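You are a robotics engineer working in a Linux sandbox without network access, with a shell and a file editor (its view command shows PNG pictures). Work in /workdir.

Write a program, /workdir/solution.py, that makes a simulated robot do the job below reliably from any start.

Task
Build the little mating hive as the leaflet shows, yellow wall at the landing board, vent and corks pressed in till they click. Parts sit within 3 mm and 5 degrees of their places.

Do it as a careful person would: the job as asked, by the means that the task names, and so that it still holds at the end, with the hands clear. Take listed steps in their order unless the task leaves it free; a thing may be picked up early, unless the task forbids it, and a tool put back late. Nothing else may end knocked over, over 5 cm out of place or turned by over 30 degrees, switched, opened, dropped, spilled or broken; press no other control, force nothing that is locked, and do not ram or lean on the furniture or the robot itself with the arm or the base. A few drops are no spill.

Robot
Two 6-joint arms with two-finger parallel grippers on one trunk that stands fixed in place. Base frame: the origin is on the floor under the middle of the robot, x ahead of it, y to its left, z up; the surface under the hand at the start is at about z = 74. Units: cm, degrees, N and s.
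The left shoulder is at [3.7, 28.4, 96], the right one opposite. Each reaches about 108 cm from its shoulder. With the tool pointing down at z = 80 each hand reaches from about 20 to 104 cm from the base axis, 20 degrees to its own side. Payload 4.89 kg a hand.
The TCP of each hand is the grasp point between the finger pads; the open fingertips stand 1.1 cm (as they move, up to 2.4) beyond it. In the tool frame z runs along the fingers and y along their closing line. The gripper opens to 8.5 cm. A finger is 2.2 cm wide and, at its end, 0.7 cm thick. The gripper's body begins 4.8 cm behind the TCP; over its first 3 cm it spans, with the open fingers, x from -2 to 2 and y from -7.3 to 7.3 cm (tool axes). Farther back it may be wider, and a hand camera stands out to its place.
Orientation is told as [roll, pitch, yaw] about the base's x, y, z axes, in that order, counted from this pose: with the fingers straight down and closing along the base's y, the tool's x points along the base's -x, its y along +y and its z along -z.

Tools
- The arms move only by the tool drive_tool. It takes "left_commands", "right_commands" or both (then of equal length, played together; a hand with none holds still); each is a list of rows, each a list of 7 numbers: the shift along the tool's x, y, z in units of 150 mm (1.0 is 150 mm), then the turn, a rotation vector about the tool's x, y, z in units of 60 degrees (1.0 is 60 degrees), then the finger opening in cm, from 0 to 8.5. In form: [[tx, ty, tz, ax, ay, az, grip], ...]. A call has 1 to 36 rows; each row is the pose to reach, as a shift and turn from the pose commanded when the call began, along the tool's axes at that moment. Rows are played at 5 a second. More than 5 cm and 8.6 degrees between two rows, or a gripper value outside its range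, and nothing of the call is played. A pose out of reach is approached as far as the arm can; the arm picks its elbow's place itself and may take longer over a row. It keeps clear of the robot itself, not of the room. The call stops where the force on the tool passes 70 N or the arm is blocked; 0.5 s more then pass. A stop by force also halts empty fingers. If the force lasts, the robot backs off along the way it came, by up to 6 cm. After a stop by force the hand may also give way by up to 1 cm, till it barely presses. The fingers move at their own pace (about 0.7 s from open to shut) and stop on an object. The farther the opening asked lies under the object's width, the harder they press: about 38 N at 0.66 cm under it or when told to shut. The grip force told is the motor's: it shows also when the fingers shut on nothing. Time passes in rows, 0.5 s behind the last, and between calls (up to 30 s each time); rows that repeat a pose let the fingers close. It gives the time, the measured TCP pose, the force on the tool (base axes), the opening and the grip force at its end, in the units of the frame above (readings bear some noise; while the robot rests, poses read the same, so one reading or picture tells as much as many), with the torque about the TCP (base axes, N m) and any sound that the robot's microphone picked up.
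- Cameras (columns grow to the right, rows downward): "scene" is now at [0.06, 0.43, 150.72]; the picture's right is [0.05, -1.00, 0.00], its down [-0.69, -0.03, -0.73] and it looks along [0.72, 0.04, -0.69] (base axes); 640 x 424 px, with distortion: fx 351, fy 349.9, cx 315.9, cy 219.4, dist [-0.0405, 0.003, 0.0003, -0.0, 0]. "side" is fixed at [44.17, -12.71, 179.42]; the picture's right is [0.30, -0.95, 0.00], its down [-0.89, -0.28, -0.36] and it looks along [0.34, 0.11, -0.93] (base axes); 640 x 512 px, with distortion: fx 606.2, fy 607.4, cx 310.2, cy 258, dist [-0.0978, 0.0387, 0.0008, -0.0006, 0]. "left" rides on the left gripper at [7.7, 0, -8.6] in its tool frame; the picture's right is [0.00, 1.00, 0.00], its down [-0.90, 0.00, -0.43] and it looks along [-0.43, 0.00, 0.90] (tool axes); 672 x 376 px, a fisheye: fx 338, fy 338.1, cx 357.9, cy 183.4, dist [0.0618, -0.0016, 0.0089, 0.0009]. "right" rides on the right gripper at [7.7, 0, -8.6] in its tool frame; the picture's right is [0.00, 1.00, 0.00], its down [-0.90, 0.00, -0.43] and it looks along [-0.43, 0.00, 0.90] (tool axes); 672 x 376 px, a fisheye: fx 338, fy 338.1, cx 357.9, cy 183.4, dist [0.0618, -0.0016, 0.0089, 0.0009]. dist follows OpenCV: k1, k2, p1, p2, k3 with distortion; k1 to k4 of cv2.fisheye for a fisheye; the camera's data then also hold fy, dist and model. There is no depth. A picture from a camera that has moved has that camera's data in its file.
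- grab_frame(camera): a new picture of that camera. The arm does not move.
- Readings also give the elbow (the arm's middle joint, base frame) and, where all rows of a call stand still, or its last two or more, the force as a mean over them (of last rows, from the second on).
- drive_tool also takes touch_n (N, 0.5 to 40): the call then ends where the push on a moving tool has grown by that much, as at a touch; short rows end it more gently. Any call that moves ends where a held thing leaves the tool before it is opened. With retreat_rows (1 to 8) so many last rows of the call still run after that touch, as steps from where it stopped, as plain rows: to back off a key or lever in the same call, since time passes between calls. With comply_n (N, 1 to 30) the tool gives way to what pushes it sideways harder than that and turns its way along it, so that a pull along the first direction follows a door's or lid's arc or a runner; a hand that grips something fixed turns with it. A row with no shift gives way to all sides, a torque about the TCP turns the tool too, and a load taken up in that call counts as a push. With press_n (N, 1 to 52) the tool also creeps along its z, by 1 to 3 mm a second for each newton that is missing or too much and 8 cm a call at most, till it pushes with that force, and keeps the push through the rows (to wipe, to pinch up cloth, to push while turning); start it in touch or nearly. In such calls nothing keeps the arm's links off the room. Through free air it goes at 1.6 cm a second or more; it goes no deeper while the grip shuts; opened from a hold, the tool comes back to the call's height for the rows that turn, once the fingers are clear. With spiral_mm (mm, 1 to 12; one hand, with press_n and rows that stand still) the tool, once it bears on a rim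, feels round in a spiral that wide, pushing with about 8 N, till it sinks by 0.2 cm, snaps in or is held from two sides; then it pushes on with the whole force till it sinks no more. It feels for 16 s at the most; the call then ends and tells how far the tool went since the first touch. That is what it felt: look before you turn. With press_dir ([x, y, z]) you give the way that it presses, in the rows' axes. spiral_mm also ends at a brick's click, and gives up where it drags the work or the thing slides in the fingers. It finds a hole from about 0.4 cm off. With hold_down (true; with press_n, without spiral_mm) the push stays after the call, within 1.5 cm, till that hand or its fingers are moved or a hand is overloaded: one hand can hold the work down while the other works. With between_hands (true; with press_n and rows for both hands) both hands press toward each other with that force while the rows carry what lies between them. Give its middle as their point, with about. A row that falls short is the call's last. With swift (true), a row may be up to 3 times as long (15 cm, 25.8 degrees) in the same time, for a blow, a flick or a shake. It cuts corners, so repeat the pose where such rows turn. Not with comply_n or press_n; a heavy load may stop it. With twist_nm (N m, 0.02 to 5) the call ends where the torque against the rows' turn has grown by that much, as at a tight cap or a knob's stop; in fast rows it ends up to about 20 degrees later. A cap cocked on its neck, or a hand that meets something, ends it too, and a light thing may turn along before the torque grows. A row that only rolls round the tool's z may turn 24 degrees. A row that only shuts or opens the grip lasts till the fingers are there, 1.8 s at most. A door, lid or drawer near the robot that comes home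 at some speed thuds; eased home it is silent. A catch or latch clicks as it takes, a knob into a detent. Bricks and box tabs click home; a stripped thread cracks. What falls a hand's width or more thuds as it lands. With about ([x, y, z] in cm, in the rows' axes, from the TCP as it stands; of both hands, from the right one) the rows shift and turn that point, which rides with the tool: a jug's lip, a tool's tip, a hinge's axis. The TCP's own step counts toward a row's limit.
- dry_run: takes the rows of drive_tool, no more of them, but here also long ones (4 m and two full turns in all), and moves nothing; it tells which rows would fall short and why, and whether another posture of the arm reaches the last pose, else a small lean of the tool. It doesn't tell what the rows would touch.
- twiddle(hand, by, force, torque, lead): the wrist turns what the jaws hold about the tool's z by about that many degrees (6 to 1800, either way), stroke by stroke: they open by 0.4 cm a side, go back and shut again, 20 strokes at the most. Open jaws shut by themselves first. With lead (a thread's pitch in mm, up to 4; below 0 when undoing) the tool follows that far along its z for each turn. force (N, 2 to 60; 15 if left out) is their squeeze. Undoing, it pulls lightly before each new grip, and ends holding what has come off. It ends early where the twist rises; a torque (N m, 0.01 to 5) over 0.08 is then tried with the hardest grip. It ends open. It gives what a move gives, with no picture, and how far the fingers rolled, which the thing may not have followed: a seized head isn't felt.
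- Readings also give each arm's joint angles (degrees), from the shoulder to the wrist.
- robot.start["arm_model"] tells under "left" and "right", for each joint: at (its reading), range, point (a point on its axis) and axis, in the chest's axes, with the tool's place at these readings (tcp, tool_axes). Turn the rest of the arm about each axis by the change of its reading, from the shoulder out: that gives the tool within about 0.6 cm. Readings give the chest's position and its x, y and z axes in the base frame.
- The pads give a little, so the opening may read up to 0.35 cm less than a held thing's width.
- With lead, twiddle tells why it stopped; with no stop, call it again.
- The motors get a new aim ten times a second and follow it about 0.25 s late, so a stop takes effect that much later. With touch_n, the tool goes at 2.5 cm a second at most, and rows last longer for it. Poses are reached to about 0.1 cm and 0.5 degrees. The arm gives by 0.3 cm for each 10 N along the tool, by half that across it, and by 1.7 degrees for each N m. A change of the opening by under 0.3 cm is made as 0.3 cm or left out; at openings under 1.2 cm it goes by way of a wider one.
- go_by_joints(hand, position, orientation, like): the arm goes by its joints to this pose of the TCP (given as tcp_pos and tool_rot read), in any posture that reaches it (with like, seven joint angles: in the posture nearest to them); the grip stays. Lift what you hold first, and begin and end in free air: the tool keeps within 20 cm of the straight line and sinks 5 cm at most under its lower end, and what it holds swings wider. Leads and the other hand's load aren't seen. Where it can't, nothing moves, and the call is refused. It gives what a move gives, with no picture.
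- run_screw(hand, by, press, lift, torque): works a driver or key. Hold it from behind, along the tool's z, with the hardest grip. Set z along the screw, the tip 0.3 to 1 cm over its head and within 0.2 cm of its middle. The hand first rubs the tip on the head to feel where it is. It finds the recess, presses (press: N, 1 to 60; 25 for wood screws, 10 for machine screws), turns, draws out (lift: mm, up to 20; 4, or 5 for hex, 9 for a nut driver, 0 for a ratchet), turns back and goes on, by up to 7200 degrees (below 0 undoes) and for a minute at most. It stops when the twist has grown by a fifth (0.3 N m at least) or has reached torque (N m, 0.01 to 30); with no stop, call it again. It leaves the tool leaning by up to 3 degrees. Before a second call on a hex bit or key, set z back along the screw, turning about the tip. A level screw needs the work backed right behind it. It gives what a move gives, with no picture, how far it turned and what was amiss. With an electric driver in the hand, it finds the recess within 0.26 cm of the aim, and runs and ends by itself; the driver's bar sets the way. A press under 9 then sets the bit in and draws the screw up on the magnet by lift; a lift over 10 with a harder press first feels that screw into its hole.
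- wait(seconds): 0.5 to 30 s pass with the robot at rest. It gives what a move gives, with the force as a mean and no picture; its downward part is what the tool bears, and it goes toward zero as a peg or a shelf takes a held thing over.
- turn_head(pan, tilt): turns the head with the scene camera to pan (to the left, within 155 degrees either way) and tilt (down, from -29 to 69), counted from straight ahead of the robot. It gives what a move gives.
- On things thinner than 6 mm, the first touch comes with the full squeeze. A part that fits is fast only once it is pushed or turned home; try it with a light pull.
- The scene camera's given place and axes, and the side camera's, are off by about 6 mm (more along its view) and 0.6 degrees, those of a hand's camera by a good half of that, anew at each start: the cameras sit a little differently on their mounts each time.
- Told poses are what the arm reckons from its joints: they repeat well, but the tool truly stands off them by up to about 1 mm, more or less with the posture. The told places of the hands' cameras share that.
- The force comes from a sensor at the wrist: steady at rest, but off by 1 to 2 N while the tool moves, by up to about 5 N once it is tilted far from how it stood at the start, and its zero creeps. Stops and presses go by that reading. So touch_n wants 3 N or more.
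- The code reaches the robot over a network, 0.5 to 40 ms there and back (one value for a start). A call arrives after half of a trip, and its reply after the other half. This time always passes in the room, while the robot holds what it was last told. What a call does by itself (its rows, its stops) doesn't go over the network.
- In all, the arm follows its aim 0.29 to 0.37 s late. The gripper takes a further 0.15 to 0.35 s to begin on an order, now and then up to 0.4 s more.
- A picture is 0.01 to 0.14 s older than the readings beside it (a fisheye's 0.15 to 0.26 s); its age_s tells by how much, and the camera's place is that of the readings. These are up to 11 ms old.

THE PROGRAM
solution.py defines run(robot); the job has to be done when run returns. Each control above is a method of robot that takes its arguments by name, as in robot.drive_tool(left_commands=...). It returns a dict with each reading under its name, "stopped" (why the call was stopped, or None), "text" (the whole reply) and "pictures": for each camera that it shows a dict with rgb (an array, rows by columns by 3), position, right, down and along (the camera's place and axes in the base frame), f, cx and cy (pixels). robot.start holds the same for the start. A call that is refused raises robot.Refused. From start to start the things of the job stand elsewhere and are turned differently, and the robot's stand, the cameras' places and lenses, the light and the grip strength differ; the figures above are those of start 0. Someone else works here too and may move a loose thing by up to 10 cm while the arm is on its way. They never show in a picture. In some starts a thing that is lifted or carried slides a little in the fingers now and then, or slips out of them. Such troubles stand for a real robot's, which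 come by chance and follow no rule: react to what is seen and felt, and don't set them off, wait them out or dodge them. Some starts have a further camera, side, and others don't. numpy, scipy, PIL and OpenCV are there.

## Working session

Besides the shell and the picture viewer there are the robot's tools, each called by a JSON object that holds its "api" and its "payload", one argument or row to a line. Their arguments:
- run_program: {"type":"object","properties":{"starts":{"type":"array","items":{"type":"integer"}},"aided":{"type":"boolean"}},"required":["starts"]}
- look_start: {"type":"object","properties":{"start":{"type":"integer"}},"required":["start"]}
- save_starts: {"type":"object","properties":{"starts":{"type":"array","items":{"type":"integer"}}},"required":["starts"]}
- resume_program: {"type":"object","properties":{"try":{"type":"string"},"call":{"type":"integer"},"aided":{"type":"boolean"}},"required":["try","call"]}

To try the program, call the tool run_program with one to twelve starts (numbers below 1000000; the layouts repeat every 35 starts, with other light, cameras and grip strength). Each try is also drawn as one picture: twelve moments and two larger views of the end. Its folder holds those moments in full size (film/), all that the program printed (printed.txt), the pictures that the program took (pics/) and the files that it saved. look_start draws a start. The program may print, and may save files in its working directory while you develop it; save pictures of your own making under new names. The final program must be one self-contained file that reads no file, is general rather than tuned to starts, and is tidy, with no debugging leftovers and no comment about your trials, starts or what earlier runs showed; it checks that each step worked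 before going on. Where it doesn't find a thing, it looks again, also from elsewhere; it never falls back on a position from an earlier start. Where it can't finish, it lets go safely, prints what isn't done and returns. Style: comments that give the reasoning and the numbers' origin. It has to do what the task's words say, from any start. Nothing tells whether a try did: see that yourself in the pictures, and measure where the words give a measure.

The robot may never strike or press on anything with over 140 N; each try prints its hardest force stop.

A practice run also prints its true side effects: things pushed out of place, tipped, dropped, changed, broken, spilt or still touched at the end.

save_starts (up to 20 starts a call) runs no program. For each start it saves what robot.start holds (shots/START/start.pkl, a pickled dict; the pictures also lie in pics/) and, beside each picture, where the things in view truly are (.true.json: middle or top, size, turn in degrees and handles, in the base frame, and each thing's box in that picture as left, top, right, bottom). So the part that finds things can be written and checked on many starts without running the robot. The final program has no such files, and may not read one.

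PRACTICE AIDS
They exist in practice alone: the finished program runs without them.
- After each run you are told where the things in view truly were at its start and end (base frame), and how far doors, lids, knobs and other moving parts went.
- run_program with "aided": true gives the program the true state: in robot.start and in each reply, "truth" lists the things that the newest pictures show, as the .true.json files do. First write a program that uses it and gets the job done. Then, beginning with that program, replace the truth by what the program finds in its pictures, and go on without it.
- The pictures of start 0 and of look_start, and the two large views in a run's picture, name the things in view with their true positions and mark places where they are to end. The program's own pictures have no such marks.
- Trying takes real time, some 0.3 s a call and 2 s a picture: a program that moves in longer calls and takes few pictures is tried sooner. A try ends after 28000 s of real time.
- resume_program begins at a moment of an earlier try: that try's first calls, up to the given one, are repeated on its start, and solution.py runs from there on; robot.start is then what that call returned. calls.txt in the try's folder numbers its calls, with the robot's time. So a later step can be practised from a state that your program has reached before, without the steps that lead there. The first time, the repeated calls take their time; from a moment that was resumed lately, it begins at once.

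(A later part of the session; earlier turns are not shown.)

```bash
cd /workdir && (timeout 570 ./py dev/sim.py 0 $(seq 0 2 34) > tmp/o0.txt 2>&1 & timeout 570 ./py dev/sim.py 0 $(seq 1 2 34) > tmp/o1.txt 2>&1; wait); sort -n tmp/o0.txt tmp/o1.txt | sed 's/ 74.00//; s/\.00//g' | cut -c1-210
```

```text
0 ok 20s cork:l0/0.0 floor:r0/0.2 site (71 6.50 y180.0) 11s gate:l17 d2.3/1.0 exclu:r0 d0.5/0.5 frame:r15 d0.5/1.7 frame:r0 d0.5/1.3 frame:r0 d0.5/0.8 frame:r0 d0.5/0.6
1 ok 20s cork:r0/0.0 floor:r0/0.2 site (71 6.50 y180.0) 11s gate:l17 d2.3/1.0 exclu:r0 d0.5/0.5 frame:r15 d0.5/1.7 frame:r0 d0.5/1.2 frame:r0 d0.5/0.8 frame:r0 d0.5/0.6
2 ok 17s feede:r0/0.2 floor:r0/0.2 site (72 6.50 y180.0) 8s vent:l30/2.8 gate:l17 d2.3/1.0 exclu:r0 d0.5/0.5 frame:r15 d0.5/1.8 frame:r15 d0.5/1.3 frame:r0 d0.5/0.9 frame:r0 d0.5/0.6
3 ok 19s floor:l0/0.0 site (66 11 y-90.0) 8s gate:l17 d2.3/0.8 exclu:r0 d0.5/0.5 frame:r0 d0.5/1.3 frame:r0 d0.5/0.8 frame:r0 d0.5/0.7 frame:r0 d0.5/0.4
4 ok 17s floor:l0/0.1 site (66 -26.50 y-90.0) 8s gate:r17 d2.3/0.7 exclu:r0 d0.5/0.5 frame:r0 d0.5/0.9 frame:r0 d0.5/0.6 frame:r0 d0.5/0.6 frame:r0 d0.5/0.4
5 ok 19s cork:l0/0.0 floor:r0/0.2 site (71 6.50 y180.0) 9s gate:l17 d2.3/1.0 exclu:r0 d0.5/0.5 frame:r15 d0.5/1.7 frame:r0 d0.5/1.3 frame:r0 d0.5/0.8 frame:r0 d0.5/0.6
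6 ok 20s floor:l0/0.0 site (66 -20.50 y-90.0) 10s gate:r17 d2.3/0.7 exclu:r0 d0.5/0.5 frame:r0 d0.5/1.2 frame:r0 d0.5/0.9 frame:r0 d0.5/0.7 frame:r0 d0.5/0.4
7 ok 18s feede:r0/0.0 floor:r0/0.3 site (66 -29.50 y-90.0) 9s gate:r17 d2.3/0.7 exclu:r0 d0.5/0.5 frame:r0 d0.5/0.8 frame:r0 d0.5/0.7 frame:r0 d0.5/0.3 frame:r0 d0.5/0.5
8 ok 18s cork:r0/0.0 floor:r0/0.1 site (71 6.50 y180.0) 9s vent:r33/4.1 gate:l17 d2.3/1.0 exclu:r0 d0.5/0.5 frame:r15 d0.5/1.7 frame:r0 d0.5/1.3 frame:r0 d0.5/0.8 frame:r0 d0.5/0.6
9 ok 16s feede:r0/0.1 floor:l0/0.1 site (71 -26.50 y-90.0) 7s gate:r17 d2.3/0.7 exclu:r0 d0.5/0.5 frame:r15 d0.5/1.3 frame:r15 d0.5/1.2 frame:r15 d0.5/1.2 frame:r15 d0.5/0.9
10 ok 16s floor:l15/0.6 site (70 -34 y-90.0) 6s gate:r17 d2.3/0.7 exclu:r0 d0.5/0.5 frame:r15 d0.5/1.3 frame:r15 d0.5/1.1 frame:r0 d0.5/1.1 frame:r0 d0.5/0.8 crown:l30/4.1 roof:l30/3.8
11 ok 19s cork:r0/0.0 floor:l0/0.2 site (71 6.50 y180.0) 9s gate:l17 d2.3/1.0 exclu:r0 d0.5/0.5 frame:r15 d0.5/1.7 frame:r0 d0.5/1.3 frame:r0 d0.5/0.7 frame:r0 d0.5/0.6
12 ok 18s floor:r0/0.4 site (66 -38.50 y-90.0) 9s gate:r17 d2.3/0.7 exclu:r0 d0.5/1.2 frame:r0 d0.5/0.7 frame:r0 d0.5/0.3 frame:r0 d0.5/0.7 frame:r0 d0.5/0.4 crown:l45/6.8 roof:l30/3.8
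13 ok 23s feede:r0/0.0 floor:l0/0.1 site (66 -16 y-90.0) 12s gate:r17 d2.3/0.8 exclu:r0 d0.5/0.5 frame:r15 d0.5/1.3 frame:r15 d0.5/1.2 frame:r0 d0.5/1.0 frame:r0 d0.5/0.5
14 ok 20s cork:r0/0.0 floor:l0/0.3 site (71 6.50 y180.0) 10s gate:l17 d2.3/1.0 exclu:r0 d0.5/0.5 frame:r15 d0.5/1.7 frame:r0 d0.5/1.3 frame:r0 d0.5/0.8 frame:r0 d0.5/0.6
15 ok 18s feede:r0/0.0 floor:l0/0.1 site (66 -26.50 y-90.0) 9s gate:r17 d2.3/0.7 exclu:r0 d0.5/0.5 frame:r0 d0.5/0.9 frame:r0 d0.5/0.7 frame:r0 d0.5/0.6 frame:r0 d0.5/0.4
16 ok 15s feede:r0/0.0 floor:l0/0.1 site (71 -29.50 y-90.0) 7s gate:r17 d2.3/0.7 exclu:r0 d0.5/0.5 frame:r15 d0.5/1.3 frame:r15 d0.5/1.2 frame:r15 d0.5/1.1 frame:r0 d0.5/0.9 crown:l30/3.0 cork:r30/2.7 roof:l30/
17 ok 18s feede:r0/0.1 floor:l0/0.1 site (66 -26.50 y-90.0) 9s gate:r17 d2.3/0.7 exclu:r0 d0.5/0.5 frame:r0 d0.5/0.9 frame:r0 d0.5/0.7 frame:r0 d0.5/0.6 frame:r0 d0.5/0.4
18 ok 18s feede:r0/0.1 floor:l0/0.1 site (66 -29.50 y-90.0) 9s gate:r17 d2.3/0.7 exclu:r0 d0.5/0.5 frame:r0 d0.5/0.7 frame:r0 d0.5/0.7 frame:r0 d0.5/0.3 frame:r0 d0.5/0.5
19 ok 21s floor:l0/0.1 site (66 -20.50 y-90.0) 10s gate:r17 d2.3/0.7 exclu:r15 d0.5/1.0 frame:r15 d0.5/1.3 frame:r0 d0.5/1.0 frame:r0 d0.5/0.5 frame:r15 d0.5/0.9
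20 ok 18s feede:r0/0.1 floor:r0/0.0 site (66 -35.50 y-90.0) 9s gate:r17 d2.3/0.7 exclu:r15 d0.5/1.0 frame:r0 d0.5/0.7 frame:r0 d0.5/0.3 frame:r0 d0.5/0.7 frame:r0 d0.5/0.4 crown:l30/4.0 roof:l30/3.1
21 ok 20s feede:r0/0.1 floor:r15/1.4 site (66 -32.50 y-90.0) 9s gate:r17 d2.3/0.7 exclu:r0 d0.5/0.5 frame:r0 d0.5/0.7 frame:r0 d0.5/0.6 frame:r0 d0.5/0.3 frame:r0 d0.5/0.4 crown:l30/3.0
22 ok 15s feede:r0/0.0 floor:r0/0.6 site (71 -31 y-90.0) 7s gate:r17 d2.3/0.7 exclu:r0 d0.5/0.5 frame:r15 d0.5/1.3 frame:r15 d0.5/1.2 frame:r15 d0.5/1.1 frame:r0 d0.5/0.9 crown:l30/3.3 roof:l30/3.2
23 ok 21s floor:l0/0.4 site (66 -23.50 y-90.0) 11s gate:r17 d2.3/0.7 exclu:r0 d0.5/1.2 frame:r0 d0.5/1.1 frame:r0 d0.5/0.5 frame:r15 d0.5/1.1 frame:r15 d0.5/0.9
24 ok 19s floor:l0/0.2 site (72 6.50 y180.0) 9s gate:l17 d2.3/1.0 exclu:r0 d0.5/0.5 frame:r15 d0.5/1.8 frame:r15 d0.5/1.3 frame:r0 d0.5/0.9 frame:r0 d0.5/0.6
25 ok 18s feede:r0/0.0 floor:l0/0.1 site (66 -29.50 y-90.0) 9s gate:r17 d2.3/0.7 exclu:r0 d0.5/0.5 frame:r0 d0.5/0.7 frame:r0 d0.5/0.7 frame:r0 d0.5/0.3 frame:r0 d0.5/0.5
26 ok 18s feede:r0/0.1 floor:r0/0.1 site (66 -31 y-90.0) 9s gate:r17 d2.3/0.7 exclu:r0 d0.5/0.5 frame:r0 d0.5/0.7 frame:r0 d0.5/0.6 frame:r0 d0.5/0.6 frame:r0 d0.5/0.4
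27 ok 20s feede:r0/0.1 floor:l0/0.1 site (66 -20.50 y-90.0) 10s gate:r17 d2.3/0.7 exclu:r0 d0.5/0.5 frame:r0 d0.5/1.2 frame:r0 d0.5/0.9 frame:r0 d0.5/0.7 frame:r0 d0.5/0.4
28 ok 18s feede:r0/0.1 floor:l0/0.1 site (66 -29.50 y-90.0) 9s gate:r17 d2.3/0.7 exclu:r0 d0.5/0.5 frame:r0 d0.5/0.7 frame:r0 d0.5/0.6 frame:r0 d0.5/0.3 frame:r0 d0.5/0.5
29 ok 18s floor:l0/0.0 site (66 11 y-90.0) 8s gate:l17 d2.3/0.8 exclu:r0 d0.5/0.5 frame:r0 d0.5/1.3 frame:r0 d0.5/0.8 frame:r0 d0.5/0.7 frame:r0 d0.5/0.4 cork:r30/2.6
30 ok 19s floor:l0/0.1 site (66 -20.50 y-90.0) 9s gate:r17 d2.3/0.9 exclu:r0 d0.5/0.5 frame:r0 d0.5/1.2 frame:r0 d0.5/0.9 frame:r0 d0.5/0.7 frame:r0 d0.5/0.4
31 ok 18s feede:r0/0.1 floor:l0/0.1 site (66 -29.50 y-90.0) 9s gate:r17 d2.3/0.7 exclu:r0 d0.5/0.5 frame:r0 d0.5/0.7 frame:r0 d0.5/0.7 frame:r0 d0.5/0.6 frame:r0 d0.5/0.4
32 ok 20s feede:r0/0.1 floor:l0/0.0 site (66 -20.50 y-90.0) 10s gate:r17 d2.3/0.7 exclu:r0 d0.5/0.5 frame:r0 d0.5/1.2 frame:r0 d0.5/0.9 frame:r0 d0.5/0.7 frame:r0 d0.5/0.4
33 ok 17s floor:l0/0.1 site (65 -25 y-90.0) 8s gate:r17 d2.3/0.7 exclu:r0 d0.5/0.5 frame:r0 d0.5/0.9 frame:r0 d0.5/0.6 frame:r0 d0.5/0.6 frame:r0 d0.5/0.4
34 ok 18s cork:r0/0.0 floor:r0/0.1 site (71 9.50 y0.0) 8s gate:r17 d2.3/1.2 exclu:r15 d0.5/1.0 frame:r0 d0.5/0.9 frame:r0 d0.5/0.8 frame:r0 d0.5/0.8 frame:r0 d0.5/0.8
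```

```bash
cd /workdir && ls && wc -l src/*.py && ls runs | tail -30
```

```text
dev
pics
py
runs
shots
solution.py
src
start0
tmp
    16 src/00_head.py
   155 src/10_geometry.py
   168 src/20_parts.py
   197 src/30_arm.py
   163 src/40_vision.py
   172 src/50_finding.py
    98 src/55_space.py
   218 src/60_bench.py
   303 src/70_planning.py
   160 src/75_righting.py
   647 src/80_job.py
  2297 total
017_start21
017_start24
017_start25
018_start26
018_start27
018_start28
018_start29
019_start10
019_start16
019_start24
019_start27
019_start30
019_start31
019_start32
019_start34
019_start4
019_start8
020_start107
020_start108
020_start109
020_start110
020_start111
020_start112
020_start114
020_start116
021_start108
021_start109
021_start110
021_start111
021_start116
```

```bash
cd /workdir && wc -c src/*.py && cat src/00_head.py src/10_geometry.py src/20_parts.py
```

```text
   434 src/00_head.py
  5337 src/10_geometry.py
 10170 src/20_parts.py
  9709 src/30_arm.py
  9063 src/40_vision.py
  9700 src/50_finding.py
  6269 src/55_space.py
 12328 src/60_bench.py
 16913 src/70_planning.py
 10273 src/75_righting.py
 33819 src/80_job.py
124015 total
"""Builds the mating hive of the leaflet with two arms and their hand cameras.

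Units are cm, degrees and N.  A pose is a 4 x 4 matrix.
"""
import copy
import functools
import itertools
import re

import cv2
import numpy as np
from scipy.linalg import block_diag
from scipy.spatial import KDTree
from scipy.spatial.transform import Rotation

TABLE = 74.0                                # height of the table top, as the task gives it


# ---------------------------------------------------------------- geometry

def frame(x=0., y=0., z=0., yaw=0., pitch=0., roll=0.):
    pose = np.eye(4)
    if yaw or pitch or roll:
        pose[:3, :3] = Rotation.from_euler('xyz', [roll, pitch, yaw], degrees=True).as_matrix()
    pose[:3, 3] = x, y, z
    return pose


def screw(motion):
    """The pose that a shift and a rotation vector (six numbers) stand for."""
    pose = np.eye(4)
    pose[:3, :3] = Rotation.from_rotvec(np.array(motion[3:], float), degrees=True).as_matrix()
    pose[:3, 3] = motion[:3]
    return pose


def screws(motions):
    poses = np.tile(np.eye(4), (len(motions), 1, 1))
    poses[:, :3, :3], poses[:, :3, 3] = Rotation.from_rotvec(motions[:, 3:], degrees=True).as_matrix(), motions[:, :3]
    return poses


def between(first, second):
    """The shift and rotation vector that lead from one pose to another, in the first one's axes."""
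    step = inverse(first) @ second
    return np.r_[step[:3, 3], Rotation.from_matrix(step[:3, :3]).as_rotvec(degrees=True)]


def inverse(pose):
    return np.linalg.inv(pose)


def carry(pose, points):
    return np.asarray(points, float) @ pose[:3, :3].T + pose[:3, 3]


def shifted(pose, shift):
    pose = pose.copy()
    pose[..., :3, 3] += shift
    return pose


def raised(pose, height):
    return shifted(pose, [0, 0, height])


def heading(pose):
    return np.degrees(np.arctan2(pose[..., 1, 0], pose[..., 0, 0]))


def lean_of(pose):
    return np.degrees(np.arctan2(norm(pose[:2, 2]), pose[2, 2]))


def turn_between(first, second):
    """By how much one pose is turned from another about the vertical."""
    swing = second @ inverse(first)
    return np.degrees(np.arctan2(swing[1, 0] - swing[0, 1], swing[0, 0] + swing[1, 1]))


def slid(pose, goal):
    """A pose that is slid and turned on its support, to come as near to a goal as it can."""
    pose = frame(yaw=turn_between(pose, goal)) @ pose
    pose[:2, 3] = goal[:2, 3]
    return pose


def wrap(angle):
    return (angle + 180) % 360 - 180


def norm(vectors):
    return np.linalg.norm(vectors, axis=-1)


def unit(vectors):
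    return vectors / np.maximum(norm(vectors), 1e-9)[..., None]


def dot(first, second):
    return np.sum(first * second, axis=-1)


def box(x0, x1, y0, y1, z0, z1):
    return [[min(x0, x1), min(y0, y1), z0], [max(x0, x1), max(y0, y1), z1]]


def mirrored(x0, x1, y0, y1, z0, z1, xs=(1, -1), ys=(1, -1)):
    return [box(a * x0, a * x1, b * y0, b * y1, z0, z1) for a in xs for b in ys]


def slab(half_x, half_y, z0, z1):
    return box(-half_x, half_x, -half_y, half_y, z0, z1)


def solids(pose, boxes):
    """Boxes of one body as rows of 15 numbers: middle, half sizes and axes, in the pose's parent frame."""
    boxes = np.asarray(boxes, float).reshape(-1, 2, 3)
    return np.hstack([carry(pose, boxes.mean(1)), (boxes[:, 1] - boxes[:, 0]) / 2,
                      np.tile(pose[:3, :3].T.ravel(), (len(boxes), 1))])


def moved(pose, rows):
    """Solids that are given in a pose's frame, in its parent frame."""
    return np.hstack([carry(pose, rows[:, :3]), rows[:, 3:6], (rows[:, 6:].reshape(-1, 3) @ pose[:3, :3].T).reshape(-1, 9)])


def joined(groups):
    return np.vstack([np.zeros((0, 15)), *groups])


def clearance(first, second, enough=3.0):
    """The least room between two sets of solids (separating axes; below 0 where they overlap)."""
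    def spans(rows):
        return np.einsum('ni,nij->nj', rows[:, 3:6], abs(rows[:, 6:].reshape(-1, 3, 3)))

    apart = abs(first[:, None, :3] - second[None, :, :3]) - spans(first)[:, None] - spans(second)[None]
    i, j = np.nonzero(apart.max(2) < enough)
    if not len(i):
        return enough
    a, b = first[i], second[j]
    axes_a, axes_b = a[:, 6:].reshape(-1, 3, 3), b[:, 6:].reshape(-1, 3, 3)
    crossed = np.cross(axes_a[:, :, None], axes_b[:, None]).reshape(-1, 9, 3)
    axes = np.concatenate([axes_a, axes_b, unit(crossed) * (norm(crossed) > 1e-3)[..., None]], 1)
    room = (abs(dot(axes, (a[:, :3] - b[:, :3])[:, None]))
            - dot(abs(axes @ axes_a.transpose(0, 2, 1)), a[:, None, 3:6])
            - dot(abs(axes @ axes_b.transpose(0, 2, 1)), b[:, None, 3:6]))
    room[norm(axes) < 0.5] = -np.inf
    return min(enough, room.max(1).min())


def depths(eye, ways, rows):
    """How far one gets from the eye along each way (unit vectors) before meeting one of the solids."""
    nearest = np.full(len(ways), 1e4)
    middles = rows[:, :3] - eye
    # Only the ways that meet a solid's bounding ball need the exact test.
    tangents = dot(middles, middles) - dot(rows[:, 3:6], rows[:, 3:6])
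    way, row = np.nonzero(ways @ middles.T > np.where(tangents > 0, np.sqrt(abs(tangents)), -np.inf))
    axes = rows[:, 6:].reshape(-1, 3, 3)
    middle, half = np.einsum('nij,nj->ni', axes, middles)[row], rows[row, 3:6]
    speed = np.einsum('nij,nj->ni', axes[row], ways[way]) + 1e-9
    one, other = (middle - half) / speed, (middle + half) / speed
    enter, leave = np.minimum(one, other).max(1), np.maximum(one, other).min(1)
    met = (enter < leave) & (leave > 0)
    np.minimum.at(nearest, way[met], enter[met])
    return nearest


def hidden(eye, points, rows):
    """Which points lie behind one of the solids, seen from the eye."""
    return depths(eye, unit(points - eye), rows) < norm(points - eye)


# ---------------------------------------------------------------- the parts
# All sizes were measured in the hand cameras' pictures.  A part's frame has its origin under
# the middle of its foot, x along its length and z up.  The floor's frame is the hive's: the
# landing board lies at -y and the feeder's rib at +x.

DECK, RIM, POST_TOP = 1.6, 11.2, 13.8       # tops of the floor plate, the walls and the posts
FRAME_NOTCHES, EXCLUDER_NOTCH = (-8.2, -5.0, -1.8, 1.4), 3.8
ENTRANCE = -3.4                             # x of the entrance, the gate and the vent's hole


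class Shape:
    """Boxes and upright discs (x, y, radius, bottom, top), with round holes (x, y, radius, top).

    The edges are sampled once: each sample has a place, a direction and the normals of the two
    faces that meet in it.
    """

    def __init__(self, boxes=(), discs=(), holes=(), rounded=False, spacing=0.3, least=1):
        self.boxes = np.array(list(boxes) + [box(x - r, x + r, y - r, y + r, z0, z1) for x, y, r, z0, z1 in discs])
        cores = [box(x - a * r, x + a * r, y - b * r, y + b * r, z0, z1) for x, y, r, z0, z1 in discs
                 for a, b in ((0.38, 0.92), (0.7, 0.7), (0.92, 0.38))]
        self.opaque = np.array(list(boxes) + cores)
        self.discs, self.holes, self.round = discs, holes, not boxes
        self.low, self.high = self.boxes[:, 0].min(0), self.boxes[:, 1].max(0)
        self.middle, self.radius = (self.low + self.high) / 2, norm(self.high - self.low) / 2
        samples = []
        for corners, way, ends in itertools.product(np.array(boxes, float), range(2 if rounded else 3),
                                                    itertools.product((0, 1), (0, 1))):
            axes = np.eye(3)[[way, (way + 1) % 3, (way + 2) % 3]]
            start = dot(axes, corners[[0, *ends]]) @ axes
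            length = (corners[1] - corners[0])[way]
            for along in np.linspace(0, length, 2 * max(least, int(length / spacing)) + 1)[1::2]:
                samples.append([start + along * axes[0], axes[0], axes[1] * (2 * ends[0] - 1), axes[2] * (2 * ends[1] - 1)])
        rings = [(x, y, r, z, 1, up) for x, y, r, z0, z1 in discs for z, up in ((z0, -1), (z1, 1))]
        for x, y, r, z, outward, up in rings + [(*hole, -1, 1) for hole in holes]:
            for angle in np.linspace(0, 2 * np.pi, 48, endpoint=False):
                spoke = np.array([np.cos(angle), np.sin(angle), 0])
                samples.append([[x, y, z] + r * spoke, [-spoke[1], spoke[0], 0], outward * spoke, [0, 0, up]])
        # A disc's side counts as 24 flat faces; the edge between two of them shows only as an outline.
        for (x, y, r, z0, z1), angle in itertools.product(discs, range(0, 360, 15)):
            spoke, one, other = (frame(yaw=angle + turn)[:3, 0] for turn in (0, -7.5, 7.5))
            samples += [[[x, y, z] + r * spoke, [0, 0, 1], one, other] for z in np.arange(z0 + 0.2, z1 - 0.15, 0.2)]
        samples = np.array(samples, float)
        place, _, one, other = samples.transpose(1, 0, 2)
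        # Where a neighbouring box carries a face on, there is no edge to see.
        self.edges = samples[~np.any([self.contains(place + 0.06 * side)
                                      for side in (one - other, other - one, one + other)], 0)]

    def contains(self, points):
        points = points[..., None, :]
        inside = ((points >= self.opaque[:, 0]) & (points <= self.opaque[:, 1])).all(-1).any(-1)
        for x, y, r, z0, z1 in self.discs:
            inside |= (norm(points[..., 0, :2] - [x, y]) < r) & (points[..., 0, 2] >= z0) & (points[..., 0, 2] <= z1)
        for x, y, r, _ in self.holes:
            inside &= norm(points[..., 0, :2] - [x, y]) > r
        return inside

    def on_table(self, pose):
        """The pose at the height at which the shape touches the table.  The origin stands in for the floor's feet."""
        return raised(pose, TABLE - min(pose[2, 3], carry(pose, self.edges[:, 0])[:, 2].min()))

    def look_alikes(self):
        """The turns about its middle that leave the shape's outline much the same."""
        size, middle = self.high - self.low, frame(*self.middle)
        if self.round:
            turns = [frame(yaw=yaw, pitch=pitch) for pitch in range(0, 181, 45) for yaw in range(0, 360, 30 if pitch % 180 else 360)]
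        else:
            turns = [turn for turn in (screw([0, 0, 0, *vector]) for vector in Rotation.create_group('O').as_rotvec(degrees=True))
                     if abs(abs(turn[:3, :3]) @ size - size).max() < 0.7]
        return [middle @ turn @ inverse(middle) for turn in turns]

    def plus(self, other, pose):
        """This shape with another one built in, which stands square to it."""
        both = copy.copy(self)
        both.boxes = np.vstack([self.boxes, np.sort(carry(pose, other.boxes), 1)])
        both.opaque = np.vstack([self.opaque, np.sort(carry(pose, other.opaque), 1)])
        edges = other.edges @ pose[:3, :3].T
        edges[:, 0] += pose[:3, 3]
        both.edges = np.vstack([self.edges, edges])
        return both


def long_wall(front):
    """A long wall with notches for the frames and the excluder; the front one has entrance and rails."""
    cuts = [x + side * 0.91 for x in FRAME_NOTCHES for side in (-1, 1)] + [EXCLUDER_NOTCH - 0.36, EXCLUDER_NOTCH + 0.36]
    teeth = [box(x0, x1, -0.5, 0.5, 8.7, 9.6) for x0, x1 in np.reshape([-9.85, *cuts, 9.85], (-1, 2))]
    if not front:
        return teeth + [slab(9.85, 0.5, 0, 8.7)]
    rails = mirrored(2.3, 3.2, -1.3, -1.0, 0, 4.0, ys=(1,)) + mirrored(2.8, 3.2, -1.0, -0.5, 0, 4.0, ys=(1,))
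    return teeth + [slab(9.85, 0.5, 1.3, 8.7), box(-9.85, ENTRANCE - 2, -0.5, 0.5, 0, 1.3),
                    box(ENTRANCE + 2, 9.85, -0.5, 0.5, 0, 1.3), *np.add(rails, [ENTRANCE, 0, 0])]


SHAPES = {
    'floor': Shape([slab(11.6, 6.8, 0.4, DECK), box(-7.6, 0.8, -9.8, -6.8, 0.4, DECK), box(4.4, 4.83, -4, 4, DECK, 2.4),
                    *mirrored(9.95, 11.6, 5.15, 6.8, DECK, POST_TOP), *mirrored(9.35, 9.95, 6.25, 6.8, DECK, POST_TOP),
                    *mirrored(11.05, 11.6, 4.55, 5.15, DECK, POST_TOP), *mirrored(9.35, 9.95, 4.55, 5.15, DECK, POST_TOP)],
                   holes=[(ENTRANCE, 0, 1.52, DECK)]),
    'vent': Shape(discs=[(0, 0, 1.45, 0, 0.6), (0, 0, 2.0, 0.6, 0.9), (0, 0, 0.8, 0.9, 2.0)]),
    'end wall': Shape([slab(5.05, 0.5, 0, 9.6)], least=10),
    'yellow wall': Shape(long_wall(True)),
    'white wall': Shape(long_wall(False)),
    'gate': Shape([box(-2.7, 2.7, -0.2, 0.2, 0.9, 5.6), *mirrored(1.2, 2.7, -0.2, 0.2, 0, 0.9, ys=(1,))], spacing=0.15),
    'feeder': Shape([*mirrored(-4.4, 4.4, 2.15, 2.4, 0, 8.8, xs=(1,)), *mirrored(4.15, 4.4, -2.15, 2.15, 0, 8.8, ys=(1,)),
                     slab(4.15, 0.5, 0.3, 9.4)], rounded=True),
    'excluder': Shape([slab(5.1, 0.3, 0, 8.6), slab(6.2, 0.3, 8.6, 9.5)]),
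    'frame': Shape([slab(6.2, 0.85, 7.5, 8.4), *mirrored(4.2, 4.9, -0.8, 0.8, 0, 7.5, ys=(1,)), slab(4.2, 0.2, 0, 7.5)]),
    'crown board': Shape([slab(9.25, 6.2, 0, 0.7), *mirrored(9.25, 11.0, -4.45, 4.45, 0, 0.7, ys=(1,)), slab(0.8, 4.5, 0.7, 2.2)],
                         holes=[(-5, 0, 1.2, 0.7), (5, 0, 1.2, 0.7)]),
    'cork': Shape(discs=[(0, 0, 1.15, 0, 0.6), (0, 0, 1.5, 0.6, 2.0)]),
    'roof': Shape([slab(12.45, 7.65, 0, 3.75), slab(3.95, 0.85, 3.75, 5.75)]),
}

# The racks that hold the parts which cannot stand alone.  Each begins with its plate, which lies on the table.
RACKS = {
    'end wall': [slab(5.0, 2.0, -0.5, 0), *mirrored(0.7, 2.5, 0.6, 1.3, 0, 2.5)],
    **dict.fromkeys(('yellow wall', 'white wall'), [slab(9.3, 2.3, -0.5, 0), *mirrored(7.2, 9.1, 0.6, 1.3, 0, 2.5)]),
    'gate': [slab(3.7, 1.5, -0.4, 0), *mirrored(-3.7, 3.7, 0.25, 1.5, 0, 1.6, xs=(1,))],
    'excluder': [slab(6.6, 2.0, -0.7, -0.2), *mirrored(5.3, 6.6, -1.6, 1.6, -0.2, 8.6, ys=(1,)),
                 *mirrored(5.3, 6.6, 0.4, 1.6, 8.6, 9.4)],
    'frame': [slab(6.6, 1.8, -1.8, -1.3), *mirrored(5.3, 6.6, -1.8, 1.8, -1.3, 7.5, ys=(1,))],
}

# The leaflet's steps from 2 on: each part with its place in the hive.
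STEPS = [('vent', frame(ENTRANCE, 0, DECK - 0.6)),
         ('end wall', frame(10.5, 0, DECK, 90)), ('end wall', frame(-10.5, 0, DECK, 90)),
         ('white wall', frame(0, 5.7, DECK)), ('yellow wall', frame(0, -5.7, DECK)),
         ('gate', frame(ENTRANCE, -6.45, DECK)), ('feeder', frame(7.4, 0, DECK, 90)),
         ('excluder', frame(EXCLUDER_NOTCH, 0, RIM - 9.5, 90)),
         *[('frame', frame(x, 0, RIM - 8.4, 90)) for x in FRAME_NOTCHES],
         ('crown board', frame(0, 0, RIM)), ('cork', frame(5, 0, RIM + 0.1)), ('cork', frame(-5, 0, RIM + 0.1)),
         ('roof', frame(0, 0, POST_TOP - 3.0))]

# The heights of a part's foot at which it may catch on its way down: post tops, rim, rails, notches, rib, holes.
ENTRIES = {
    'vent': (DECK,), 'end wall': (POST_TOP,), 'white wall': (POST_TOP,), 'yellow wall': (POST_TOP,),
    'gate': (DECK + 4.0,), 'feeder': (POST_TOP, RIM, 2.4), 'excluder': (RIM, RIM - 8.6), 'frame': (RIM, RIM - 7.5),
    'crown board': (POST_TOP,), 'cork': (RIM + 0.7,), 'roof': (POST_TOP,),
}


class Part:
    """A part and where it is.  While an arm holds it, its pose is the one in that arm's tool frame."""

    def __init__(self, name, pose, shape=None, arm=None):
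        self.name, self.pose, self.arm = name, pose, arm
        self.shape = shape or SHAPES[name]
        self.support = self.hits = 0.0      # the share and the number of its edge samples that the last fit found
        self.home = pose                    # where it stood before it was last taken
        self.grip, self.clicked, self.credit = None, False, 1.0

    def seen_from(self, view):
        return view.tools[self.arm] @ self.pose if self.arm else self.pose

    def solids(self):
        return solids(self.pose, self.shape.boxes)

    def middle(self):
        return carry(self.pose, self.shape.middle)

    def fallen(self):
        return not self.arm and self.pose[2, 2] < 0.999

    def merit(self):
        """Ranks guesses at a pose: a high share of edges found counts for more, the more edges there were to find."""
        return self.credit * self.support * self.hits ** 0.5
```

```bash
cd /workdir && cat src/30_arm.py src/55_space.py
```

```text
# ---------------------------------------------------------------- arm and hand

DOWN = np.diag([-1., 1., -1., 1.])          # the tool's axes with roll, pitch and yaw at zero
EYE = np.array([7.7, 0., -8.6])             # the hand camera in the tool frame
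SHOULDER = np.array([6., 42., 96.])         # where the left arm's first two axes cross (arm_model)
WRIST_TO_TCP, WRIST_LINK, WRIST_OFFSET = 24.2, 10.0, 12.7      # from arm_model
UPPER_ARM, FOREARM, STRETCH = 42.5, 39.2, 81.4                 # the elbow keeps a bend
BEND, TWIST = 266.0, 168.0                  # the first wrist joint ends at 273, the last one at 175


def tool(x, y, z, yaw=0., tilt=0.):
    """A tool pose.  A positive tilt points the fingers away from the camera's side."""
    return frame(x, y, z, yaw, -tilt) @ DOWN


def fingertip(gap):
    """How far the tips stand beyond the TCP: they swing on 5.9 cm links, from 2.4 shut to 1.1 open."""
    return np.sqrt(5.9 ** 2 - (gap / 2 - 0.5) ** 2) - 3.47


def finger_boxes(gap):
    """Pads, finger backs and links in the tool frame, measured in pictures of the other hand."""
    inner, tip = gap / 2, fingertip(gap)
    both = dict(xs=(1,), ys=(1, -1))
    return (mirrored(-1.1, 1.1, inner, inner + 0.65, tip - 3.75, tip, **both)
            + mirrored(-0.8, 0.8, inner + 0.65, inner + 1.25, tip - 3.75, tip - 0.65, **both)
            + mirrored(-1.35, 1.35, inner + 0.1, inner + 3.0, tip - 5.5, tip - 3.5, **both))


def hand_boxes(gap):
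    """The whole hand: fingers, linkage, palm, body, the plug on one side and the camera on the other."""
    return finger_boxes(gap) + [
        *mirrored(-1.9, 1.9, gap / 2, 6.0 + 0.15 * gap, -8.0, fingertip(gap) - 5.2, xs=(1,)),
        slab(2.0, 6.0 + 0.15 * gap, -10.0, -4.8), slab(3.8, 4.2, -24.0, -9.5),
        box(-5.6, -3.0, -2.0, 2.0, -12.0, -7.9), box(6.2, 9.9, -4.5, 4.5, -12.5, -8.0)]


def posture(side, poses):
    """Inverse kinematics as far as planning needs it, for one pose or many.

    Gives the distance that upper arm and forearm span, the angles of the last and the first wrist joint,
    the middle of the wrist and the horizontal axis that the shoulder, elbow and first wrist joint share.
    """
    sign = 1 if side == 'left' else -1
    along = poses[..., :3, 2]
    wrist = poses[..., :3, 3] - WRIST_TO_TCP * along
    out = wrist - SHOULDER * [1, sign, 1]
    azimuth = np.arctan2(out[..., 1], out[..., 0]) + sign * np.arcsin(
        WRIST_OFFSET / np.maximum(norm(out[..., :2]), WRIST_OFFSET))
    axis = np.stack([-np.sin(azimuth), np.cos(azimuth), 0 * azimuth], -1)
    link = unit(np.cross(along, axis))
    span, forward, back = out - WRIST_LINK * link + sign * WRIST_OFFSET * axis, np.cross(axis, [0, 0, 1]), -poses[..., :3, 0]
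    stretch = norm(span)
    twist = np.degrees(np.arctan2(dot(back, np.cross(link, along)), dot(back, link)))
    bend = np.degrees(np.arctan2(dot(span, forward), span[..., 2]) + np.arctan2(link[..., 2], dot(link, forward))
                      + np.arccos(np.clip((stretch ** 2 + FOREARM ** 2 - UPPER_ARM ** 2) / (2 * stretch * FOREARM), -1, 1)))
    return stretch, twist, bend, wrist - WRIST_LINK * link, sign * axis


def spare_reach(side, poses, passing=False):
    """By how many cm the arm could reach farther; below 0 where a pose is out of its range.

    The wrist joints come nearer to their ends only in passing, so that there is a way out of every pose.
    """
    stretch, twist, bend, _, axis = posture(side, poses)
    # The wrist loses a degree of freedom where the tool points along the elbow's axis.
    wrist = np.min([TWIST - abs(twist), BEND - bend, 50 * (0.92 - abs(dot(axis, poses[..., :3, 2])))], 0)
    return np.minimum(STRETCH - stretch, wrist + [0, 5][passing])


def arm_solids(side, pose, gap):
    """The hand and the wrist's housings (12 cm thick), which come low when the tool tilts outward."""
    *_, wrist, axis = posture(side, pose)
    housing = frame(*wrist, yaw=np.degrees(np.arctan2(axis[1], axis[0])))
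    return joined([solids(pose, hand_boxes(gap)), solids(housing, [box(-6, 18, -6, 6, -6, 6)])])


def blend(first, second, turn, count):
    """Poses along a straight line, turning about the vertical by the given angle on the way."""
    start, end = Rotation.from_matrix(first[:3, :3]), Rotation.from_matrix(second[:3, :3])
    rest = (start.inv() * Rotation.from_euler('z', -turn, degrees=True) * end).as_rotvec()
    share = np.linspace(0, 1, count + 1)[1:, None]
    poses = np.tile(np.eye(4), (count, 1, 1))
    poses[:, :3, :3] = (Rotation.from_euler('z', share * turn, degrees=True) * start
                        * Rotation.from_rotvec(share * rest)).as_matrix()
    poses[:, :3, 3] = first[:3, 3] + share * (second[:3, 3] - first[:3, 3])
    return poses


def line(side, first, second, step=4.5):
    """Rows from one pose to another, turning the way round that the last joint allows."""
    def bearing(pose):
        _, twist, *_, axis = posture(side, pose)
        forward = np.degrees(np.arctan2(axis[1], axis[0])) - (90 if side == 'left' else -90)
        return wrap(forward) + twist

    turn = turn_between(first, second)
    turn += 360 * round((bearing(second) - bearing(first) - turn) / 360)
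    lean = norm(between(frame(yaw=turn) @ first, second)[3:])
    count = max(norm(second[:3, 3] - first[:3, 3]) / step, np.hypot(turn, 1.5 * lean) / 7.5)
    return list(blend(first, second, turn, int(count) + 1))


class Trouble(Exception):
    """A step did not go as it should."""


FAULTS = Trouble, LookupError, ValueError, cv2.error        # a picture that shows nothing to fit is a trouble, too


class Arm:
    """One arm: keeps the pose it was told to take, as the rows of a call count from there."""

    def __init__(self, robot, side):
        self.robot, self.side = robot, side
        self.holding = 0.0                  # the width of what the fingers hold
        self.heard = set()
        self.note(robot.start)
        self.aim = self.pose
        self.opening = min(8.5, self.gap)
        self.mount = np.zeros(6)            # how the camera sits off its told place
        self.cast = None                    # the table's hue in this camera

    def note(self, reply):
        roll, pitch, yaw = reply[self.side + '_tool_rot']
        self.pose = frame(*reply[self.side + '_tcp_pos'], yaw, pitch, roll) @ DOWN
        self.force = np.array(reply.get(self.side + '_mean force', reply[self.side + '_contact_force']), float)
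        self.torque = np.array(reply[self.side + '_wrist_torque'], float)
        self.gap = reply[self.side + '_finger_gap']
        self.stopped = reply['stopped']
        self.heard.update(re.findall(r'\w+', ' '.join(re.findall(r'heard: (.*)', reply['text']))))

    def play(self, poses, opening=None, **options):
        """Runs through the poses.  True if nothing stopped the arm on the way."""
        if opening is not None:
            self.opening = float(np.clip(opening, 0, 8.5))
        while poses:
            rows = []
            for pose in poses[:36]:
                rows.append(between(self.aim, pose))
                if norm(rows[-1][3:]) > 130:                    # a rotation vector wraps at 180
                    break
            commands = [[*map(float, row[:3] / 15), *map(float, row[3:] / 60), self.opening] for row in rows]
            try:
                self.note(self.robot.drive_tool(**{self.side + '_commands': commands}, **options))
            except self.robot.Refused as refusal:
                raise Trouble('a move of the %s arm was refused: %s' % (self.side, refusal)) from refusal
            ended = self.stopped or 'press_n' in options
            self.aim, poses = (self.pose, []) if ended else (poses[len(rows) - 1], poses[len(rows):])
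            if self.holding and (self.gap < self.holding - 0.35 or 'left the tool' in (self.stopped or '')):
                self.holding = 0.0
                raise Trouble('the part slipped out of the %s hand' % self.side)
        return not self.stopped

    def move(self, pose, opening=None, step=4.5, rest=1, **options):
        return self.play(line(self.side, self.aim, pose, step) + [pose] * rest, opening, **options)

    def recount(self):
        """In free air the arm stands within 0.1 cm and 0.5 degrees of its aim.  If not, a stop or a press has shifted the aim."""
        error = between(self.aim, self.pose)
        lost = norm(error[:3]) > 0.13 or norm(error[3:]) > 0.6
        if lost:
            self.aim = self.pose
        return lost

    def sweep(self, poses, opening=None):
        """A move through free air, which nothing should stop.  It ends at rest, so that a picture can follow."""
        goal = poses[-1]
        for _ in range(3):
            if not self.play(poses + [goal] * 4, opening):
                break
            self.recount()
            if norm(between(goal, self.aim)[:3]) < 0.7:
                return
            poses = line(self.side, self.aim, goal, 2.0)
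        raise Trouble('the %s arm did not arrive: %s' % (self.side, self.stopped))

    def rise(self, height):
        self.sweep(line(self.side, self.aim, raised(self.aim, height), 2.0))

    def line_up(self, pose):
        """A short, exact move in free air."""
        for _ in range(2):
            if not self.move(pose, step=2.0, rest=2) or not self.recount():
                break

    def grasp(self, width):
        """Shuts the fingers.  True if they stop at that width; the pads give by up to 0.35 cm."""
        self.play([self.aim], 0)
        self.holding = self.gap if -0.4 < self.gap - width < 0.25 else 0.0
        return self.holding > 0

    def release(self, opening):
        self.holding = 0.0
        self.play([self.aim], opening)


def products(first, second):
    """The six numbers of the symmetric product of two vectors, scaled so that dot products of them are true."""
    return (first[..., [0, 1, 2, 0, 0, 1]] * second[..., [0, 1, 2, 1, 2, 2]]
            + second[..., [0, 1, 2, 0, 0, 1]] * first[..., [0, 1, 2, 1, 2, 2]]) * np.float32([0.5] * 3 + [0.5 ** 0.5] * 3)


def along_line(points, ways):
    """Frames at some points whose x axes run along the given ways."""
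    side = unit(np.cross(ways, [0.36, 0.48, 0.8]))
    poses = np.tile(np.eye(4), (len(points), 1, 1))
    poses[:, :3] = np.stack([ways, side, np.cross(ways, side), points], -1)
    return poses


class Space:
    """The edges that some views show in a block of space over the table.

    An edge through a point has to run along the picture's edge in every view.  So each cell sums a quadratic
    form over the views, which tells for any direction how well an edge that runs that way would fit.
    """

    def __init__(self, bench, views, low, high, colour):
        # The tallest that a fallen part gets is a frame standing on the hive.
        self.low = np.array([*low, TABLE + 0.1])
        cells = np.stack(np.meshgrid(*(np.arange(a, b, CELL, dtype=np.float32) for a, b in zip(self.low, [*high, TABLE + 21])),
                                     indexing='ij'), -1)
        points = cells.reshape(len(cells), -1, 3)
        known, middle = bench.standing(core=True), [*(low + high) / 2, TABLE]
        total, weights = np.zeros((*points.shape[:2], 7), np.float32), 0.8
        for view in views:
            rays = view.rays(np.dstack(np.indices(view.image.shape[:2])[::-1]))
            right, down = unit(np.gradient(rays, axis=1)), unit(np.gradient(rays, axis=0))
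            # The blur keeps an edge from falling between the cells.
            slant = slants(view.image, max(0.8, 0.35 * CELL * view.picture['f'] / norm(middle - view.camera()[:3, 3])))
            forms = -slant[..., :1] * (products(right, right) - products(down, down)) - 2 * slant[..., 1:] * products(right, down)
            pixels, distance = view.project(points), norm(points - view.camera()[:3, 3])
            depth = sample(view.depth_map(joined([bench.covers(view), known])), pixels, cv2.INTER_NEAREST)
            weight = np.float32(view.inside(pixels) & (depth > distance - 0.6))
            layers = np.dstack([forms, likeness(view.image, colour, view.arm.cast)]).astype(np.float32)
            total += np.dstack([sample(layers[..., :4], pixels), sample(layers[..., 4:], pixels)]) * weight[..., None]
            weights = weights + weight
        self.field = (total / weights[..., None]).reshape(*cells.shape[:3], 7)
        self.field[[0, -1]] = self.field[:, [0, -1]] = self.field[:, :, [0, -1]] = 0
        for row in joined([known, bench.foreign]):
            half = row[3:6] @ abs(row[6:].reshape(3, 3)) + CELL
            block = tuple(slice(a, b) for a, b in zip(self.index(row[:3] - half), np.add(self.index(row[:3] + half), 1)))
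            self.field[block][(abs((cells[block] - row[:3]) @ row[6:].reshape(3, 3).T) < row[3:6] + 0.2).all(-1)] = 0

    def index(self, points):
        cells = np.clip(((points - self.low) / CELL).round().astype(int), 0, np.array(self.field.shape[:3]) - 1)
        return tuple(np.moveaxis(cells, -1, 0))

    def scores(self, poses, edges):
        """How well a body's edge samples fit, for each of its poses."""
        turned = poses[:, :3, :3].transpose(0, 2, 1).astype(np.float32)
        ways = edges[:, 1].astype(np.float32) @ turned
        found = self.field[self.index(edges[:, 0] @ turned + poses[:, None, :3, 3])]
        return np.mean(dot(found[..., :6], products(ways, ways)) * (0.3 + found[..., 6]), 1)

    def lines(self, count):
        """Frames that lie along the clearest straight edges."""
        strength = norm(self.field[..., :6]) * (0.3 + self.field[..., 6])
        best = np.unravel_index(np.argpartition(-strength.ravel(), 20000)[:20000], strength.shape)
        forms = (self.field[best][:, :6] / ([1] * 3 + [2 ** 0.5] * 3))[:, [[0, 3, 4], [3, 1, 5], [4, 5, 2]]]
        lines = along_line(self.low + CELL * np.transpose(best), np.linalg.eigh(forms)[1][..., 2])
        scores = self.scores(lines, np.array([[[x, 0, 0], [1, 0, 0]] for x in np.linspace(-0.9, 0.9, 7)]))
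        for _ in range(count):
            line = lines[scores.argmax()]
            offsets = carry(inverse(line), lines[:, :3, 3])
            scores[(norm(offsets[:, 1:]) < 0.6) & (abs(offsets[:, 0]) < 6)] = -1
            yield line

    def candidates(self, shape):
        """Poses at which a shape fits, best first: each of its edges is laid along each line and rolled about it."""
        random = np.random.default_rng(0)
        sharp = shape.edges[dot(shape.edges[:, 2], shape.edges[:, 3]) < 0.5]
        few, many = (random.permutation(sharp)[:count] for count in (50, 150))
        anchors = inverse(along_line(many[:, 0], many[:, 1] * random.choice([-1, 1], (len(many), 1))))
        layings = (screws(np.outer(np.arange(0, 360, 4), np.eye(6)[3]))[:, None] @ anchors).reshape(-1, 4, 4)
        middle, found = frame(*shape.middle), []
        for line in self.lines(40):
            poses = line @ layings
            poses = poses[np.argsort(-self.scores(poses, few))[:12]]
            for step in (0.8, 0.6, 0.4, 0.25, 0.15):
                nudges = screws(random.normal(size=(80, 6)) * step * ([0.6] * 3 + [40 / shape.radius] * 3) * (random.random((80, 6)) < 0.5))
                tries = np.concatenate([poses[:, None], poses[:, None] @ middle @ nudges @ inverse(middle)], 1)
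                scores = self.scores(tries.reshape(-1, 4, 4), many).reshape(len(poses), -1)
                poses = tries[np.arange(len(poses)), scores.argmax(1)]
            found += zip(scores.max(1), poses)
        tried = []
        for _, pose in sorted(found, key=lambda candidate: -candidate[0]):
            # Poses count as the same if they agree in the middle and in the way that the thinnest side faces.
            place, facing = carry(pose, shape.middle), pose[:3, (shape.high - shape.low).argmin()]
            if all(norm(place - other) > 1 or abs(facing @ way) < 0.95 for other, way in tried):
                tried.append((place, facing))
                yield pose
```

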